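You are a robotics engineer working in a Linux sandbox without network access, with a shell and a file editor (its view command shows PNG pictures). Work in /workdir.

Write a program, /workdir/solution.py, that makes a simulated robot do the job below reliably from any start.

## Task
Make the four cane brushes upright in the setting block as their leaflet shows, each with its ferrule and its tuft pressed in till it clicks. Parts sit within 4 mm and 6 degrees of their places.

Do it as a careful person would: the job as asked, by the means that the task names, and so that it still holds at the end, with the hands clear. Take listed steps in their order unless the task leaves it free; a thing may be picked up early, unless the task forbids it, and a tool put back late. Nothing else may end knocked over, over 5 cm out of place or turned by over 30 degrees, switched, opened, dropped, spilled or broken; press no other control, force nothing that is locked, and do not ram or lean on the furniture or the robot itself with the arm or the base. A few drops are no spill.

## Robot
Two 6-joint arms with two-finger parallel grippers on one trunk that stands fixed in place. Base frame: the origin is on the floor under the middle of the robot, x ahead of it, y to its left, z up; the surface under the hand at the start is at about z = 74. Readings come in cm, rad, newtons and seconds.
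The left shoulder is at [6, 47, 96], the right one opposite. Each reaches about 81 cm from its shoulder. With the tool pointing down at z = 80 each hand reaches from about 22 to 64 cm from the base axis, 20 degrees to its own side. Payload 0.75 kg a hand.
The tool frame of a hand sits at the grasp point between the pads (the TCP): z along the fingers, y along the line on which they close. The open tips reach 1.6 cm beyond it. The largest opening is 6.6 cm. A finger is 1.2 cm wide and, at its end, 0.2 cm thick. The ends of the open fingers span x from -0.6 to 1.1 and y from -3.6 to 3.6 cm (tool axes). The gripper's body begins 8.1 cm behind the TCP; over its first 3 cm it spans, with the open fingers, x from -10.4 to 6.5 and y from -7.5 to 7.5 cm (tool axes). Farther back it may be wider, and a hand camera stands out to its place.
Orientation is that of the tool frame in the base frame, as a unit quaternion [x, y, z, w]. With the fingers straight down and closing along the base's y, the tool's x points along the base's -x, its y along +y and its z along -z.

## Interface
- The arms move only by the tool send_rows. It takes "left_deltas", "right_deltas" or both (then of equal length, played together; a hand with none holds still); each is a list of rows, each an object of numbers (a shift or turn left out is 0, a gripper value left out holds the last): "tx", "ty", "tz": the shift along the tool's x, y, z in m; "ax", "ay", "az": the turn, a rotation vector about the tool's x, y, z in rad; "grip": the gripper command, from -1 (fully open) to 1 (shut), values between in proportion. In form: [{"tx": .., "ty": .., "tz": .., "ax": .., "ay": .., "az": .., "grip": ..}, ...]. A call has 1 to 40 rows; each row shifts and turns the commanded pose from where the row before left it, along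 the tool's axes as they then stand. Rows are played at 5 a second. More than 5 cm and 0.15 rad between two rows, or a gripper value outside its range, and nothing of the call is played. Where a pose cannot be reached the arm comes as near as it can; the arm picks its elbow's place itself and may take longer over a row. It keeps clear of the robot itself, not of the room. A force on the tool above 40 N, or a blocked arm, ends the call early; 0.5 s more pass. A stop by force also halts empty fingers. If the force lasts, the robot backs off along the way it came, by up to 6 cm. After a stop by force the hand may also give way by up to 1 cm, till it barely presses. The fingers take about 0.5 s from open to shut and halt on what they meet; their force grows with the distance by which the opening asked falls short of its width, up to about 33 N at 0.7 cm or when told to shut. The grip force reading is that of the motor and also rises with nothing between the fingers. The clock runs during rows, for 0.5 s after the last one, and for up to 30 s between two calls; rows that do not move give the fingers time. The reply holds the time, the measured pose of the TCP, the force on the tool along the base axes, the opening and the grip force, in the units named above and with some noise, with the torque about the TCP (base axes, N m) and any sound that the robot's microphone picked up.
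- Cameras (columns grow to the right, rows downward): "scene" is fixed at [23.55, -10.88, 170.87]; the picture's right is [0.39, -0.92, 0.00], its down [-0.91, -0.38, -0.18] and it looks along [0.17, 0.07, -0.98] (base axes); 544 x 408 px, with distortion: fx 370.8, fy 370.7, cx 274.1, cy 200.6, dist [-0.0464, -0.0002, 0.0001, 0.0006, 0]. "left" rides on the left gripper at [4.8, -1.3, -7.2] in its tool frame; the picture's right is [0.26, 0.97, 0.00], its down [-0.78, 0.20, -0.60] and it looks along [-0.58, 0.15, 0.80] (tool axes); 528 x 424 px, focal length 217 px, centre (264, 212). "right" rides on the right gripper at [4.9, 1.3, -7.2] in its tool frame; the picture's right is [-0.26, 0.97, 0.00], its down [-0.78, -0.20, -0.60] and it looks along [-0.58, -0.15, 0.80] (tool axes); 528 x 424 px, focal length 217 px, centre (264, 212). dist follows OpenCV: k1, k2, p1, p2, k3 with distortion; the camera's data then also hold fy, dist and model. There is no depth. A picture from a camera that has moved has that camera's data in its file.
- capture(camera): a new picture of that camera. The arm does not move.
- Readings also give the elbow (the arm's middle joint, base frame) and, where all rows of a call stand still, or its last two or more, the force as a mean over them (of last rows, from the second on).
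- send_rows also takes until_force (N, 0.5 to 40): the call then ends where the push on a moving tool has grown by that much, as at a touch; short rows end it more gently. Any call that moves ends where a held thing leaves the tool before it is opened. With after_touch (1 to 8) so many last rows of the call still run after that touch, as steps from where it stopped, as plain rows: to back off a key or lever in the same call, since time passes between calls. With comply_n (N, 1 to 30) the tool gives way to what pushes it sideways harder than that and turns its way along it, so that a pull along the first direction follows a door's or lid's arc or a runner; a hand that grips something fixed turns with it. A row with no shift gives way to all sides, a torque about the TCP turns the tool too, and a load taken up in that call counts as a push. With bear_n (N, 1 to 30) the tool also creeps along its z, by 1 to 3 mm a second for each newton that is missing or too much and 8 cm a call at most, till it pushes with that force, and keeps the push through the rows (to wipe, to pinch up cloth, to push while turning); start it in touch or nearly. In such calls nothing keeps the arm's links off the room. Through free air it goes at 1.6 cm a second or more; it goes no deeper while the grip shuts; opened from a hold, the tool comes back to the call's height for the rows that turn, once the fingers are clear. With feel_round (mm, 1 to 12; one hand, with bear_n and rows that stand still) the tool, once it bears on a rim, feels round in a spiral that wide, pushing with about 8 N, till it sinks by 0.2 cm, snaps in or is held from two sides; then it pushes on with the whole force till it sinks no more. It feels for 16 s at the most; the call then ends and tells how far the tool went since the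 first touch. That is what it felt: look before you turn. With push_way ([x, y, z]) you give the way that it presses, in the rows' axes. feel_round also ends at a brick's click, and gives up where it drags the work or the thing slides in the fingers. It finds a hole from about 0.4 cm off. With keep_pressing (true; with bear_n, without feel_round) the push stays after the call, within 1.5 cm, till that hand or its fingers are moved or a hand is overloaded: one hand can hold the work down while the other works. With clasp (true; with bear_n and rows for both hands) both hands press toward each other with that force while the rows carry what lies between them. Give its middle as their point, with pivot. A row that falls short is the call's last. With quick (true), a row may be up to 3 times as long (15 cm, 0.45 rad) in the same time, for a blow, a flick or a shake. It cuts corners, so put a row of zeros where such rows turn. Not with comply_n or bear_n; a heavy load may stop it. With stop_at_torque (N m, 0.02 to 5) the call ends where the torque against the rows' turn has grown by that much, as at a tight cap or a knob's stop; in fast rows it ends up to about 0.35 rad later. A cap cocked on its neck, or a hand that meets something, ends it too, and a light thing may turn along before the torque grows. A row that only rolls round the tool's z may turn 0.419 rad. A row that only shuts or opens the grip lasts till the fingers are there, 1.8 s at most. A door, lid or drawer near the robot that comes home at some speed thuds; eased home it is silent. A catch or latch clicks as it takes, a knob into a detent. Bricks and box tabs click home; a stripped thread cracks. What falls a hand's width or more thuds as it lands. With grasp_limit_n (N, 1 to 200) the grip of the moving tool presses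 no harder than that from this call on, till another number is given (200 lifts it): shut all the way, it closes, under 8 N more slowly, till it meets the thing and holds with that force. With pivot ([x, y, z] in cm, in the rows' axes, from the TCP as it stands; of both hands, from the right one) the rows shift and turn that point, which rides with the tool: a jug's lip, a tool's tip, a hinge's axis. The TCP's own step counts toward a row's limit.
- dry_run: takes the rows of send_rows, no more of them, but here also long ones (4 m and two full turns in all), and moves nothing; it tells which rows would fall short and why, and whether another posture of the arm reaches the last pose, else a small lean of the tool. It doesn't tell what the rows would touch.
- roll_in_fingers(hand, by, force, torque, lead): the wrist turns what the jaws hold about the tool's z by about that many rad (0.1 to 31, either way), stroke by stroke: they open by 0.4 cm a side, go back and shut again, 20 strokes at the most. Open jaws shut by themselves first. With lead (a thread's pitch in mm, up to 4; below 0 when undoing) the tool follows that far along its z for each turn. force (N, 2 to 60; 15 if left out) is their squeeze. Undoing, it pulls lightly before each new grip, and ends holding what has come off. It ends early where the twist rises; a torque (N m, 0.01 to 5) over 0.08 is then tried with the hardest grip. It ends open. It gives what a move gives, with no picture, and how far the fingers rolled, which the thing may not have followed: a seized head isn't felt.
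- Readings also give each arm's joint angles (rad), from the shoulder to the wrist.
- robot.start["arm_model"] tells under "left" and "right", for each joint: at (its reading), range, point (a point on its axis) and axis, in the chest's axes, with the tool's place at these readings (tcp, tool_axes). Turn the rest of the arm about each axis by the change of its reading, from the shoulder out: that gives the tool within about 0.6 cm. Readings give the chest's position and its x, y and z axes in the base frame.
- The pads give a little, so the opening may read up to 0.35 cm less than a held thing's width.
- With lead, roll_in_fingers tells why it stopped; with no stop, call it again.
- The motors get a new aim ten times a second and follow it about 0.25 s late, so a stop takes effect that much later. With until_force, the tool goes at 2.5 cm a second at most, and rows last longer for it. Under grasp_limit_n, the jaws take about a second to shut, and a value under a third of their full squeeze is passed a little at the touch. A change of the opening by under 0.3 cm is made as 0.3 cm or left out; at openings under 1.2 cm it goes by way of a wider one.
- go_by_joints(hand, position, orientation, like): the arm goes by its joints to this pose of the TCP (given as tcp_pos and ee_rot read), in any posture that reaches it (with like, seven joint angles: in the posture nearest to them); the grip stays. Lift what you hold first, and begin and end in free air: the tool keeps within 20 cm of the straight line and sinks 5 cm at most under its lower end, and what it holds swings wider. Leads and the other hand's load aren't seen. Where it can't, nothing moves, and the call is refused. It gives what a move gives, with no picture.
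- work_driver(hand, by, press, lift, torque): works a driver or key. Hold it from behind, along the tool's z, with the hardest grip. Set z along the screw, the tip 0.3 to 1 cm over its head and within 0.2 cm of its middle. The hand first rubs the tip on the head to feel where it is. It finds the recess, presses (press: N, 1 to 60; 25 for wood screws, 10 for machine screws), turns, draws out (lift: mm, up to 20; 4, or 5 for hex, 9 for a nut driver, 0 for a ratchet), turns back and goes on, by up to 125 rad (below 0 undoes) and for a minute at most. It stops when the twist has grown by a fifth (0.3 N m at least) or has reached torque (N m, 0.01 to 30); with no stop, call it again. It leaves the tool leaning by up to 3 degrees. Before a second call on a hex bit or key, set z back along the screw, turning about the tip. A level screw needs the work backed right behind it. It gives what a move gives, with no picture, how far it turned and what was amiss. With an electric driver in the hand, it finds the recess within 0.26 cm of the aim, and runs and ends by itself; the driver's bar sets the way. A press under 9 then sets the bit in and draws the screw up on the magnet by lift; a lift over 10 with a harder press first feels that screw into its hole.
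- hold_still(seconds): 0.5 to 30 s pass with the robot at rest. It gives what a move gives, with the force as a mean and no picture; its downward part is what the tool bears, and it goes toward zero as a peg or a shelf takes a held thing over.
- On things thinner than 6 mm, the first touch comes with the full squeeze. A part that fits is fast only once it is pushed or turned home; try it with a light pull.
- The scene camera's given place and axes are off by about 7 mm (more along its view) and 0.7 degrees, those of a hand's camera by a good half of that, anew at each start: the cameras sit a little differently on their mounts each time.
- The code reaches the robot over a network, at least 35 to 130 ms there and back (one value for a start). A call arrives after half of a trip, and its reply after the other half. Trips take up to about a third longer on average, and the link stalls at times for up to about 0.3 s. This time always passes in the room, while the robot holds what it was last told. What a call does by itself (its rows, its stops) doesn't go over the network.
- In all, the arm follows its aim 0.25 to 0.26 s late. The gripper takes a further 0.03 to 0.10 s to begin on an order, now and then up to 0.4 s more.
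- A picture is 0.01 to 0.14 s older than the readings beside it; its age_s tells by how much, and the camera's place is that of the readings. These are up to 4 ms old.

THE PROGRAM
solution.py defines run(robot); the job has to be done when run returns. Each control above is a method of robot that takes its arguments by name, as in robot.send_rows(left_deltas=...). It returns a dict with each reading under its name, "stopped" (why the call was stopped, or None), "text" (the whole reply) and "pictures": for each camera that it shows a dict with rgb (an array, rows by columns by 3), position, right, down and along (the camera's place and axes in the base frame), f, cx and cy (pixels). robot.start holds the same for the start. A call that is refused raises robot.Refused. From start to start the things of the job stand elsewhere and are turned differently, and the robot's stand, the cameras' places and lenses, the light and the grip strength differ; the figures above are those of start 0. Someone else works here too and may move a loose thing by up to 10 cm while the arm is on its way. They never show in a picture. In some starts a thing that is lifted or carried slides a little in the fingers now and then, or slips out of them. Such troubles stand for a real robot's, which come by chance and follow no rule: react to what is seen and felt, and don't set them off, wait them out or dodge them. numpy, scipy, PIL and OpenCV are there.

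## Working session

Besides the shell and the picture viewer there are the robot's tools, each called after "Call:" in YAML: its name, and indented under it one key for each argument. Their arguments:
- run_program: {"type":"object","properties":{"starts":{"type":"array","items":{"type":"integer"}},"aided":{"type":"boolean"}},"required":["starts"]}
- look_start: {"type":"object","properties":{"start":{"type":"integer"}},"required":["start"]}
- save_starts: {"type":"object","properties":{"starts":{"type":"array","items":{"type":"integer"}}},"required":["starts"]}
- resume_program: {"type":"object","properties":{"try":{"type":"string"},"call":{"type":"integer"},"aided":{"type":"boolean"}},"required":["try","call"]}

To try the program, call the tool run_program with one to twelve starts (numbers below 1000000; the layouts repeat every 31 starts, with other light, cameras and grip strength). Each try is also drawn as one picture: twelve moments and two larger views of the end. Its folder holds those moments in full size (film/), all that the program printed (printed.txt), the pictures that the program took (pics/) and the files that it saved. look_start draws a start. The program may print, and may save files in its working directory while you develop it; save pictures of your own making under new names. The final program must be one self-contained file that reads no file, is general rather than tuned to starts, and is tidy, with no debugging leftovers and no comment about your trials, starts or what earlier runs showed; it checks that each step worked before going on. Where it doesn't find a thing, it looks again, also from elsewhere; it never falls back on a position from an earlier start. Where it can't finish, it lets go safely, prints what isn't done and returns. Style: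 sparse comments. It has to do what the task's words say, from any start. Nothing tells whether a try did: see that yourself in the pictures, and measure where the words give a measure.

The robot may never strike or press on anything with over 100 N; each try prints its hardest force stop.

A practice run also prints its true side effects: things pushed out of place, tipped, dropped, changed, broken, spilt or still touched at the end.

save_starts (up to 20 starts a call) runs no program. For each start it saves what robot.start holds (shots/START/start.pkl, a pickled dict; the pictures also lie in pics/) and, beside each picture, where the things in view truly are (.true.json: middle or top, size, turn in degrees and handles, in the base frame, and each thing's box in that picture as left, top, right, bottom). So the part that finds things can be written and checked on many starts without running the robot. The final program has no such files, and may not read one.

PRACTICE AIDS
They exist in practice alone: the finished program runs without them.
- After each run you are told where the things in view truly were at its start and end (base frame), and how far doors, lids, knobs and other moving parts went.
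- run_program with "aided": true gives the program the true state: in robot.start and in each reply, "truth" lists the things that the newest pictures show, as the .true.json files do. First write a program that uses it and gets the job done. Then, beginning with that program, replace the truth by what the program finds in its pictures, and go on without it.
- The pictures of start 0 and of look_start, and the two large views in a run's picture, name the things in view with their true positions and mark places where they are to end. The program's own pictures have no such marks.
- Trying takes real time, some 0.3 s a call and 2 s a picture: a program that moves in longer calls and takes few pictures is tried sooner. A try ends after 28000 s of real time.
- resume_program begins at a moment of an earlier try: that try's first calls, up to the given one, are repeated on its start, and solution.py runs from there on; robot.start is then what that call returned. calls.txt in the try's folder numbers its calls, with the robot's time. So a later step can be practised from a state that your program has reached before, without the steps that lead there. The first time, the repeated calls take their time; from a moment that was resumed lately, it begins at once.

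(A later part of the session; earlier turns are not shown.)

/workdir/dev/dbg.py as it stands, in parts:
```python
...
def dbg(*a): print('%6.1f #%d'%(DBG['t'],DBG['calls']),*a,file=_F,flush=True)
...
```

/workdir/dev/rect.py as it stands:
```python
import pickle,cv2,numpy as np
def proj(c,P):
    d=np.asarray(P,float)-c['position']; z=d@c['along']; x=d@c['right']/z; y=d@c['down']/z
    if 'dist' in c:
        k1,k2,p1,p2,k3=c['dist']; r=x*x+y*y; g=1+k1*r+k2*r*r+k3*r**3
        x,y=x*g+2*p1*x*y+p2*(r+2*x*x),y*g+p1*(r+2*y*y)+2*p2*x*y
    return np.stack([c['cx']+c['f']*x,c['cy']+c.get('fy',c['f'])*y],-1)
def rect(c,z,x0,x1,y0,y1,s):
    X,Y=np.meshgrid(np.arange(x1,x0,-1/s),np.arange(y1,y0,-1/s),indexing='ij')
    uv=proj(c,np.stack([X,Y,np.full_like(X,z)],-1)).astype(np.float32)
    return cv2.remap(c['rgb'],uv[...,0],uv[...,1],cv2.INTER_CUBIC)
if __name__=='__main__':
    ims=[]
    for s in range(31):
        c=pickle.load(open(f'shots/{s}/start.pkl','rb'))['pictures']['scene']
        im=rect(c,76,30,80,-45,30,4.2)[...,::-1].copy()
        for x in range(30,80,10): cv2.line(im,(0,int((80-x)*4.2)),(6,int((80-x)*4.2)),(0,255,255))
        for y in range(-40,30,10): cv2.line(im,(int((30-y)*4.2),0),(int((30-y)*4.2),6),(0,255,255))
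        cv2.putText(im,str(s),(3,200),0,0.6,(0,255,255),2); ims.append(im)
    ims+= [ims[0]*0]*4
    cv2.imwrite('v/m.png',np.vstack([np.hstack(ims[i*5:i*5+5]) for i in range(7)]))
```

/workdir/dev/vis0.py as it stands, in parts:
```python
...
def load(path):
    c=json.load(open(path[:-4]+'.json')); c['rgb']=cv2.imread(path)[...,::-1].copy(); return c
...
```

```bash
cd /workdir; python3 - <<'E'
import pickle
D=pickle.load(open('runs/026_start1/dbg.pkl','rb'))
L=D['log']
print(L[320][2]['text']); print([k for k in L[320][2]])
for i in range(318,330):
    r=L[i][2]; print(i+1,[l for l in r['text'].split('\n') if not l.startswith(('time_s','left_','right_','chest'))], r['right_finger_gap'], r['right_gripper_force'])
print(L[315][2]['truth'])
E
grep -n -i -E "click|sound|hear" -r runs/*/dbg.txt runs/*/printed.txt runs/*/calls.txt | cut -c1-200 | head; tail -3 runs/026_start1/calls.txt; grep -E "socket|found|held" runs/026_start7/dbg.txt | cut -c1-170 | sed -n '22,70p'
```

```text
time_s: 541.1
left_tcp_pos: [58.43, -3.66, 92.77]
left_ee_rot: [0.489, 0.698, -0.323, 0.411]
left_ft_force: [0.0, -0.8, 0.7]
left_mean force: [-0.42, -0.04, 0.01]
left_torque: [0.03, -0.03, -0.05]
left_finger_gap: 0.0
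left_gripper_force: 22.6
left_joint angles: [0.618, 1.002, 0.0, 0.745, 1.033, 0.686, -1.199]
left_elbow: [29.2, 30.49, 107.1]
right_tcp_pos: [60.62, -17.0, 85.03]
right_ee_rot: [-0.019, 0.98, 0.007, 0.197]
right_ft_force: [1.9, 1.3, 6.1]
right_mean force: [1.9, 0.32, 5.34]
right_torque: [-0.07, 0.04, 0.03]
right_finger_gap: 1.74
right_gripper_force: 31.8
right_joint angles: [0.562, 0.852, 0.0, 0.981, -0.229, 0.97, 0.621]
right_elbow: [28.41, -32.92, 111.31]
right joints allow a turn about the tool's z of: [2.443, -3.665]
chest position: [-0.01, -0.01, 96.02]
chest axes: [[1.0, 0.0, 0.0001], [0.0, 1.0, 0.0], [-0.0001, 0.0, 1.0]]
['stopped', 'text', 'time_s', 'left_tcp_pos', 'left_ee_rot', 'left_ft_force', 'left_mean force', 'left_torque', 'left_finger_gap', 'left_gripper_force', 'left_joint angles', 'left_elbow', 'right_tcp_pos', 'right_ee_rot', 'right_ft_force', 'right_mean force', 'right_torque', 'right_finger_gap', 'right_gripper_force', 'right_joint angles', 'right_elbow', "right joints allow a turn about the tool's z of", 'chest position', 'chest axes', 'truth']
319 ["right joints allow a turn about the tool's z of: [2.443, -3.665]"] 1.74 32.1
320 ["right joints allow a turn about the tool's z of: [2.443, -3.665]"] 1.74 32.2
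321 ["right joints allow a turn about the tool's z of: [2.443, -3.665]"] 1.74 31.8
322 ["right joints allow a turn about the tool's z of: [2.443, -3.665]"] 1.74 31.9
323 ["right joints allow a turn about the tool's z of: [2.443, -3.665]"] 1.74 32.4
324 ["right joints allow a turn about the tool's z of: [2.443, -3.665]"] 1.74 31.7
325 ["right joints allow a turn about the tool's z of: [2.443, -3.665]"] 1.74 31.6
326 ["right joints allow a turn about the tool's z of: [2.443, -3.665]"] 1.74 32.2
327 ["right joints allow a turn about the tool's z of: [2.443, -3.665]"] 1.74 31.8
328 ["right joints allow a turn about the tool's z of: [2.443, -3.665]"] 1.74 32.6
329 ["right joints allow a turn about the tool's z of: [2.443, -3.665]"] 1.74 32.5
330 ["right joints allow a turn about the tool's z of: [2.443, -3.665]", 'stopped in row 4 (right hand): the held thing left the tool; the commanded pose is now the measured one'] 0.0 24.9
[{'name': 'red-bound cane', 'centre': [54.2, 15.4, 75.6], 'size': [1.9, 1.9, 10.2], 'yaw': 168.0, 'tilt': 90, 'foot_top_z': [74.4, 76.7]}, {'name': 'copper ferrule', 'centre': [53.2, -8.9, 74.9], 'size': [1.9, 1.9, 1.8], 'yaw': -62.0, 'tilt': 0, 'foot_top_z': [74.0, 75.8]}, {'name': 'blue-bound cane', 'centre': [45.2, 17.4, 75.6], 'size': [1.9, 1.9, 10.2], 'yaw': 168.0, 'tilt': 90, 'foot_top_z': [74.4, 76.7]}, {'name': 'copper ferrule', 'centre': [44.2, -1.6, 74.9], 'size': [1.9, 1.9, 1.8], 'yaw': -86.0, 'tilt': 0, 'foot_top_z': [74.0, 75.8]}, {'name': 'black-bound cane', 'centre': [58.6, 14.3, 75.6], 'size': [1.9, 1.9, 10.2], 'yaw': 168.0, 'tilt': 90, 'foot_top_z': [74.4, 76.7]}, {'name': 'copper ferrule', 'centre': [60.8, -16.5, 84.9], 'size': [1.9, 1.9, 1.8], 'yaw': -161.0, 'tilt': 2, 'foot_top_z': [84.0, 85.8]}, {'name': 'white-bound cane', 'centre':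 [60.8, -16.8, 79.7], 'size': [1.9, 1.9, 10.2], 'yaw': -107.0, 'tilt': 3, 'foot_top_z': [74.6, 84.9]}, {'name': 'copper ferrule', 'centre': [53.5, -18.0, 74.9], 'size': [1.9, 1.9, 1.8], 'yaw': -64.0, 'tilt': 0, 'foot_top_z': [74.0, 75.8]}, {'name': 'flax tuft', 'centre': [47.5, -28.2, 79.0], 'size': [2.8, 2.8, 8.5], 'yaw': -80.0, 'tilt': 0, 'foot_top_z': [74.8, 83.3]}, {'name': 'iris leaf tuft', 'centre': [37.2, -30.1, 79.0], 'size': [2.8, 2.8, 8.5], 'yaw': -80.0, 'tilt': 0, 'foot_top_z': [74.8, 83.3]}, {'name': 'pine needle tuft', 'centre': [52.6, -27.3, 79.0], 'size': [2.8, 2.8, 8.5], 'yaw': -80.0, 'tilt': 0, 'foot_top_z': [74.8, 83.3]}, {'name': 'coconut fibre tuft', 'centre': [42.4, -29.1, 79.0], 'size': [2.8, 2.8, 8.5], 'yaw': -80.0, 'tilt': 0, 'foot_top_z': [74.8, 83.3]}, {'name': 'cane brush leaflet', 'centre': [81.2, -12.7, 87.3], 'size': [42.0, 19.3, 26.5], 'yaw': -99.0, 'tilt': 0, 'foot_top_z': [74.0, 100.5]}, {'name': 'tuft holder', 'centre': [44.9, -28.7, 75.1], 'size': [4.4, 21.0, 2.2], 'yaw': -80.0, 'tilt': 0, 'foot_top_z': [74.0, 76.2]}, {'name': 'cane rest', 'centre': [51.7, 15.9, 74.6], 'size': [10.0, 19.0, 1.2], 'yaw': -103.0, 'tilt': 0, 'foot_top_z': [74.0, 75.2]}, {'name': 'black thumb nut', 'centre': [50.8, -46.1, 74.8], 'size': [2.4, 2.4, 1.6], 'yaw': -90.0, 'tilt': 0, 'foot_top_z': [74.0, 75.6]}]
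runs/019_start1/dbg.txt:143:    heard = right.play([base + sunk + force * right.bearing_down(foot)], 0.3, rest=2)
runs/026_start1/dbg.txt:216:    heard = right.play([base + sunk + force * right.bearing_down(foot)], 0.3, rest=2)
runs/026_start7/dbg.txt:223:    heard = right.play([base + sunk + force * right.bearing_down(foot)], 0.3, rest=2)
328 549.7 s send_rows
329 551.1 s send_rows
330 553.2 s send_rows
 132.4 #92   found [ 61.09 -17.07  76.85] offset [ 0.32 -0.19  2.31]
 136.8 #96   socket 0.86 0.71 [-0.03  0.05  0.06] [61.22 -8.06 76.81]/[-0.1  0.1 89.8] <[60.8, -17.1, 83.0] -109 0>
 136.8 #96   held white cane sup 0.37 n 50 [0.29 0.91 0.51 0.56] [ 3.87 -0.01  7.28] [ 61.11 -17.17  77.96]/[ 0.3  0.1 89.7] <[60.8, -17.1, 83.0] -109 0>
 136.8 #96   held white cane sup 0.36 n 49 [0.29 0.91 0.51 0.56] [ 3.87 -0.01  7.28] [ 61.11 -17.17  77.95]/[ 0.4  0.1 89.6] <[60.8, -17.1, 83.0] -109 0>
 136.8 #96   found [ 61.07 -17.06  76.83] offset [ 0.04 -0.11  1.12]
 189.7 #135   held ferrule sup 0.71 n 24 [0.42 0.94] [ 0.79 -0.05  2.3 ] [49.66 -5.26 77.85]/[ 0.7  1.2 88.6] <[48.9, -5.5, 79.1] -67 1>
 189.7 #135   held ferrule sup 0.70 n 25 [0.47 0.94] [ 0.78 -0.06  2.37] [49.7  -5.24 77.78]/[ 1.6  1.6 87.7] <[48.9, -5.5, 79.1] -67 1>
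 207.4 #143   socket 0.64 0.78 [ 0.13 -0.36 -0.07] [ 61.12 -17.    74.62]/[-0.2 -0.3 89.7] <[60.7, -17.0, 79.7] -108 0>
 207.4 #143   held ferrule sup 0.63 n 40 [0.4  0.83 0.65 0.78] [0.89 0.07 1.98] [ 59.65 -18.58  81.56]/[-16.4 -24.   60.4] <[58.9, -18.9, 82.3] -171 30>
 207.4 #143   held ferrule sup 0.49 n 33 [0.47 0.89 0.68 0.78] [ 0.25 -0.11  2.34] [ 59.81 -19.23  81.23]/[-15.5 -25.2  59.9] <[58.9, -18.9, 82.3] -171 30>
 207.4 #143   found [ 61.1  -17.06  84.82] offset [-1.45 -1.52 -3.26]
 216.1 #149   socket 0.70 0.71 [-0.05 -0.2   0.07] [ 60.9  -16.97  74.66]/[ 0.7 -0.4 89.2] <[60.7, -17.0, 79.7] -108 0>
 216.1 #149   held ferrule sup 0.40 n 31 [0.34 0.78 0.77 1.  ] [ 0.5  -0.13  2.1 ] [ 60.91 -18.39  85.97]/[-16.8 -24.7  59.5] <[60.2, -18.3, 86.8] -171 30>
 216.1 #149   held ferrule sup 0.37 n 29 [0.46 0.78 0.78 1.  ] [ 0.2  -0.13  2.17] [ 61.   -18.68  85.94]/[-19.4 -18.6  62.5] <[60.2, -18.3, 86.8] -171 30>
 216.1 #149   found [ 61.03 -17.04  84.86] offset [-0.12 -1.35  1.1 ]
 247.4 #164   socket 0.66 0.69 [-0.13  0.13 -0.09] [ 60.98 -16.97  74.56]/[ 0.4 -0.4 89.5] <[60.7, -17.0, 79.7] -101 0>
 247.4 #164   held ferrule sup 0.63 n 41 [0.36 0.94 0.66 0.94] [ 0.83 -0.04  2.14] [ 59.57 -18.83  89.18]/[-15.9 -22.5  61.9] <[58.9, -19.1, 90.1] -171 29>
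 247.4 #164   held ferrule sup 0.54 n 39 [0.38 0.89 0.71 1.  ] [ 0.76 -0.12  2.17] [ 59.53 -18.92  89.13]/[-17.1 -20.2  63. ] <[58.9, -19.1, 90.1] -171 29>
 247.4 #164   found [ 61.04 -17.05  84.76] offset [-1.48 -1.79  4.43]
 253.9 #170   socket 0.77 0.66 [-0.13  0.05  0.18] [ 60.84 -16.95  74.7 ]/[ 1.  -0.6 88.8] <[60.7, -17.0, 79.7] -101 0>
 253.9 #170   held ferrule sup 0.40 n 29 [0.34 0.72 0.75 1.  ] [ 0.51 -0.13  2.04] [ 60.82 -18.5   85.7 ]/[-14.3 -24.2  61.4] <[60.2, -18.4, 86.5] -172 29>
 253.9 #170   held ferrule sup 0.37 n 27 [0.39 0.72 0.75 1.  ] [ 0.44 -0.13  2.07] [ 60.84 -18.56  85.69]/[-14.  -24.6  61.2] <[60.2, -18.4, 86.5] -172 29>
 253.9 #170   found [ 61.02 -17.06  84.89] offset [-0.2  -1.44  0.81]
 284.8 #185   socket 0.12 0.16 [-0.15  0.08  0.06] [ 60.19 -16.26  74.58]/[ 0.1 -0.1 89.9] <[59.5, -17.6, 85.4] -168 18>
 284.8 #185   held ferrule sup 0.38 n 27 [0.36 0.72 0.65 1.  ] [ 0.53 -0.13  2.04] [ 59.08 -19.01  89.41]/[-16.  -23.6  60.9] <[58.5, -19.0, 90.2] -171 29>
 284.8 #185   held ferrule sup 0.38 n 27 [0.33 0.78 0.68 1.  ] [ 0.61 -0.13  2.02] [ 59.06 -18.93  89.41]/[-18.2 -18.4  63.6] <[58.5, -19.0, 90.2] -171 29>
 284.8 #185   found [ 60.2  -16.27  84.78] offset [-1.13 -2.74  4.63]
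 291.5 #191   socket 0.11 0.31 [ 0.93  0.76 -1.11] [ 60.88 -16.51  74.5 ]/[ 0.2  0.7 89.3] <[60.0, -15.4, 81.8] -168 19>
 291.5 #191   held ferrule sup 0.36 n 27 [0.54 1.   0.03 0.89] [ 0.75 -0.04  2.42] [ 59.77 -16.68  85.51]/[-16.5 -24.3  59.9] <[58.9, -16.8, 86.7] -172 30>
 291.5 #191   held ferrule sup 0.21 n 18 [0.5 1.  0.1 1. ] [ 0.42 -0.06  3.42] [ 60.26 -17.02  84.64]/[-16.9 -23.9  60.1] <[58.9, -16.8, 86.7] -172 30>
 291.5 #191   found [ 60.91 -16.38  84.7 ] offset [-1.14 -0.3   0.81]
 322.0 #206   socket 0.17 0.79 [-0.03 -0.18 -2.17] [ 60.37 -15.37  74.58]/[ 0.  -0.1 89.9] <[60.0, -15.3, 81.9] -122 0>
 322.0 #206   held ferrule sup 0.60 n 32 [ 0.51  1.   -0.02  0.11] [ 0.77 -0.05  2.38] [ 59.21 -18.51  89.14]/[-12.7 -22.6  63.7] <[58.5, -18.7, 90.3] -163 26>
 322.0 #206   held ferrule sup 0.49 n 28 [ 0.53  0.94 -0.08  0.11] [ 0.78 -0.05  2.44] [ 59.22 -18.5   89.09]/[-11.1 -24.8  62.5] <[58.5, -18.7, 90.3] -163 26>
 322.0 #206   found [ 60.37 -15.39  84.78] offset [-1.17 -3.13  4.36]
 328.6 #212   socket 0.29 0.64 [-0.15  1.35 -1.74] [ 61.75 -15.72  74.42]/[ 0.   0.6 89.4] <[60.2, -15.1, 81.9] -122 4>
 328.6 #212   held ferrule sup 0.38 n 29 [ 0.57  1.   -0.14  0.89] [ 0.76 -0.04  2.43] [ 60.26 -16.02  86.31]/[-14.6 -23.8  61.5] <[59.4, -16.2, 87.5] -164 28>
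 328.6 #212   held ferrule sup 0.32 n 26 [ 0.61  1.   -0.12  0.94] [ 0.74 -0.04  2.53] [ 60.3  -16.04  86.23]/[-14.1 -24.8  61. ] <[59.4, -16.2, 87.5] -164 28>
 328.6 #212   found [ 61.76 -15.62  84.62] offset [-1.5 -0.4  1.7]
 358.0 #227   socket 0.03 0.00 [ 0.01 -0.    0.02] [ 61.3  -16.85  74.6 ]/[-0. -0. 90.] <[70.4, -16.8, 75.0] 180 90>
 358.0 #227   held ferrule sup 0.62 n 34 [0.26 0.78 0.68 0.61] [0.89 0.01 1.97] [ 60.24 -17.58  89.22]/[-13.7 -20.7  64.8] <[59.7, -17.9, 90.0] -163 26>
 358.0 #227   held ferrule sup 0.65 n 36 [0.29 0.72 0.71 0.67] [0.86 0.01 1.99] [ 60.25 -17.61  89.21]/[-14.6 -19.7  65.2] <[59.7, -17.9, 90.0] -163 26>
 358.0 #227   found [ 61.29 -16.85  84.8 ] offset [-1.05 -0.73  4.42]
 365.0 #233   socket 0.05 0.00 [ 0.  0. -0.] [ 60.94 -18.    74.62]/[ 0.2  0.2 89.7] <[70.4, -16.8, 75.0] 180 90>
 365.0 #233   held ferrule sup 0.65 n 39 [0.33 0.83 0.73 0.83] [ 0.84 -0.02  2.11] [ 61.21 -18.06  85.49]/[-14.2 -22.4  63.1] <[60.6, -18.3, 86.4] -171 28>
 365.0 #233   held ferrule sup 0.65 n 40 [0.34 0.83 0.74 0.89] [ 0.83 -0.02  2.12] [ 61.22 -18.07  85.49]/[-14.6 -21.6  63.5] <[60.6, -18.3, 86.4] -171 28>
 365.0 #233   found [ 60.98 -17.96  84.82] offset [ 0.24 -0.1   0.68]
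 393.8 #248   socket 0.01 0.00 [-0.04 -0.01 -0.  ] [ 61.09 -16.92  74.6 ]/[-0. -0. 90.] <[70.4, -16.8, 75.0] 180 90>
 393.8 #248   held ferrule sup 0.70 n 52 [0.33 0.94 0.58 0.94] [ 0.96 -0.02  2.29] [ 59.11 -19.87  88.96]/[-14.  -21.2  64.2] <[58.6, -20.2, 89.8] -171 27>
```

```bash
cd /workdir; python3 dev/show.py 026_start7 | head -3; python3 dev/show.py 026_start7 163 164 169 170 -s 2.5 -c 2 -k 150,90,380,290
```

```text
[3, 4, 5, 8, 11, 14, 17, 20, 23, 26, 29, 33, 37, 40, 44, 49, 54, 58, 61, 66, 75, 76, 80, 81, 84, 85, 91, 92, 95, 96, 110, 111, 115, 116, 124, 128, 131, 135, 142, 143, 148, 149, 159, 160, 163, 164, 169, 170, 180, 181, 184, 185, 190, 191, 201, 202, 205, 206, 211, 212, 222, 223, 226, 227, 232, 233, 243, 244, 247, 248, 253, 254, 264, 265, 268, 269, 274, 275, 285, 286, 289, 290, 295, 296, 306, 307, 310, 311, 316, 317, 327, 328]
```

View /workdir/v/m.png

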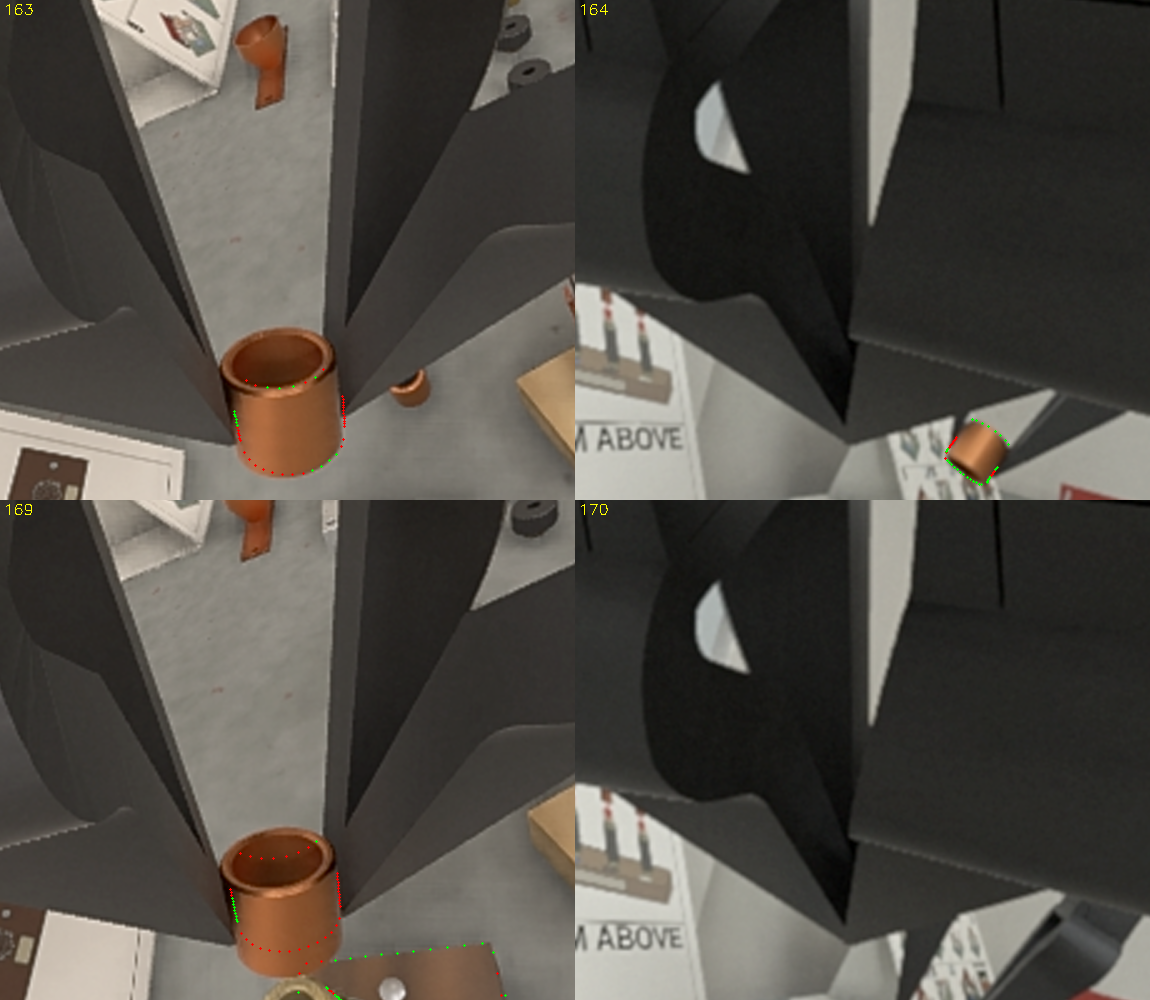

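```bash
cd /workdir; cat dev/leaf.py; ls v | head -30; cat dev/offline.py
```

```text
import sys; sys.path.insert(0,'dev')
from rect import *
ims=[]
for s in range(31):
    c=pickle.load(open(f'shots/{s}/start.pkl','rb'))['pictures']['scene']
    im=rect(c,76,68,82,-26,-4,12)[...,::-1].copy()
    im=np.clip(im.astype(float)*1.6,0,255).astype(np.uint8)
    cv2.putText(im,str(s),(3,160),0,0.6,(255,0,0),2); ims.append(im)
ims+= [ims[0]*0]*5
cv2.imwrite('v/m.png',np.vstack([np.hstack(ims[i*6:i*6+6]) for i in range(6)]))
all0.png
all1.png
all2.png
all3.png
left.png
m.png
right.png
scene.png
"""python3 dev/offline.py RUN [N] [file]: replays a run's replies through solution.py"""
import sys,os,time
run=sys.argv[1]; n=int(sys.argv[2]) if len(sys.argv)>2 else 10**6
src=open(sys.argv[3] if len(sys.argv)>3 else '/workdir/solution.py').read()
os.makedirs('/workdir/runs/off',exist_ok=True); os.chdir('/workdir/runs/off')
G={'__name__':'sol'}; exec(compile(src,'solution.py','exec'),G); G['REPLAY']=(run,n)
class R:
    class Refused(Exception): pass
    def __getattr__(s,n): raise G['EndOfLog']()
t=time.time()
try: G['run'](R())
except G['EndOfLog']: print('end of log')
print('cpu',time.time()-t)
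```

```bash
cd /workdir; python3 - <<'E'
import cv2,numpy as np,pickle
D=pickle.load(open('runs/026_start1/dbg.pkl','rb'))
ids=[i for i,v in D['views'].items() if v['side']=='right']
print(ids)
E
python3 dev/show.py 026_start1 75 79 -s 1.3 -c 2 -n 2>&1 | tail -1; ls runs/026_start1/film | head -20
```

```text
[5, 8, 11, 14, 17, 20, 53, 57, 60, 65, 75, 80, 84, 98, 103, 112, 116, 119, 123, 130, 136, 147, 151, 157, 168, 172, 178, 189, 193, 199, 210, 214, 220, 231, 235, 241, 252, 256, 262, 273, 277, 283, 294, 298, 304, 315]
TypeError: unsupported operand type(s) for /: 'NoneType' and 'float'
00_0s.png
01_29s.png
02_53s.png
03_84s.png
04_116s.png
05_146s.png
06_186s.png
07_240s.png
08_298s.png
09_374s.png
10_468s.png
11_553s.png
```

```bash
cd /workdir; python3 dev/show.py 026_start1 75 76 -s 1.5 -c 2 -n 2>&1 | tail -1
```

```text
(no output)
```

View /workdir/v/m.png

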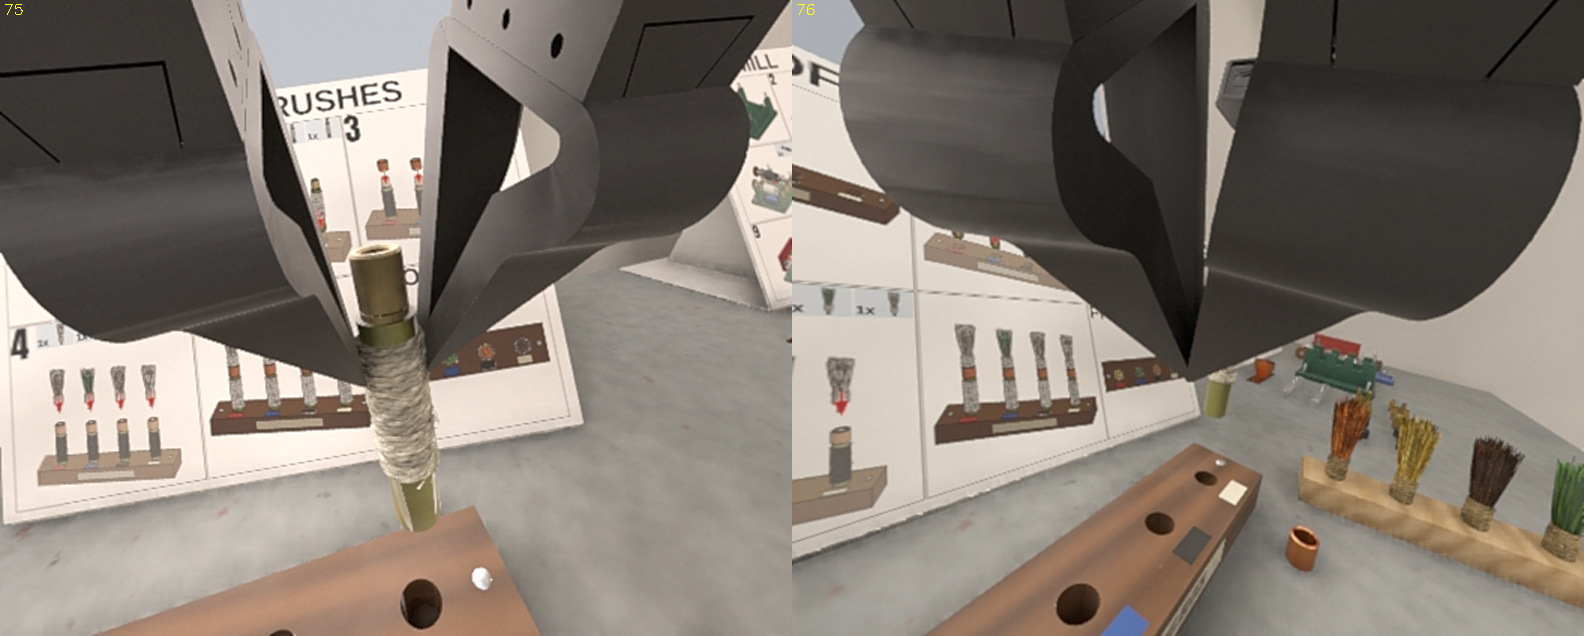

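```bash
cd /workdir; for s in 1 4 7; do ls -l --time-style=full-iso runs/026_start$s | grep -E "v0003|v0066|v0149|v0151|v0315|v0316|dbg.pkl|film.png|calls" | awk '{print $7,$9}' | cut -c1-8,19-; echo; done; time python3 dev/offline.py 026_start1 | tail -2
```

```text
00:00:00 calls.txt
10:23:09 dbg.pkl
00:00:00 film.png
10:08:17 v0003.png
10:13:45 v0151.png
10:22:40 v0315.png
10:22:41 v0316.png

00:00:00 calls.txt
10:10:12 dbg.pkl
00:00:00 film.png
10:08:17 v0003.png

00:00:00 calls.txt
10:22:19 dbg.pkl
00:00:00 film.png
10:08:18 v0003.png
10:10:04 v0066.png
10:12:55 v0149.png
10:21:17 v0316.png

CRASH Trouble('the right arm stopped in row 4 (right hand): the held thing left the tool; the commanded pose is now the measured one')
cpu 48.97535800933838
real	0m49.903s
user	0m49.059s
sys	0m1.272s
```

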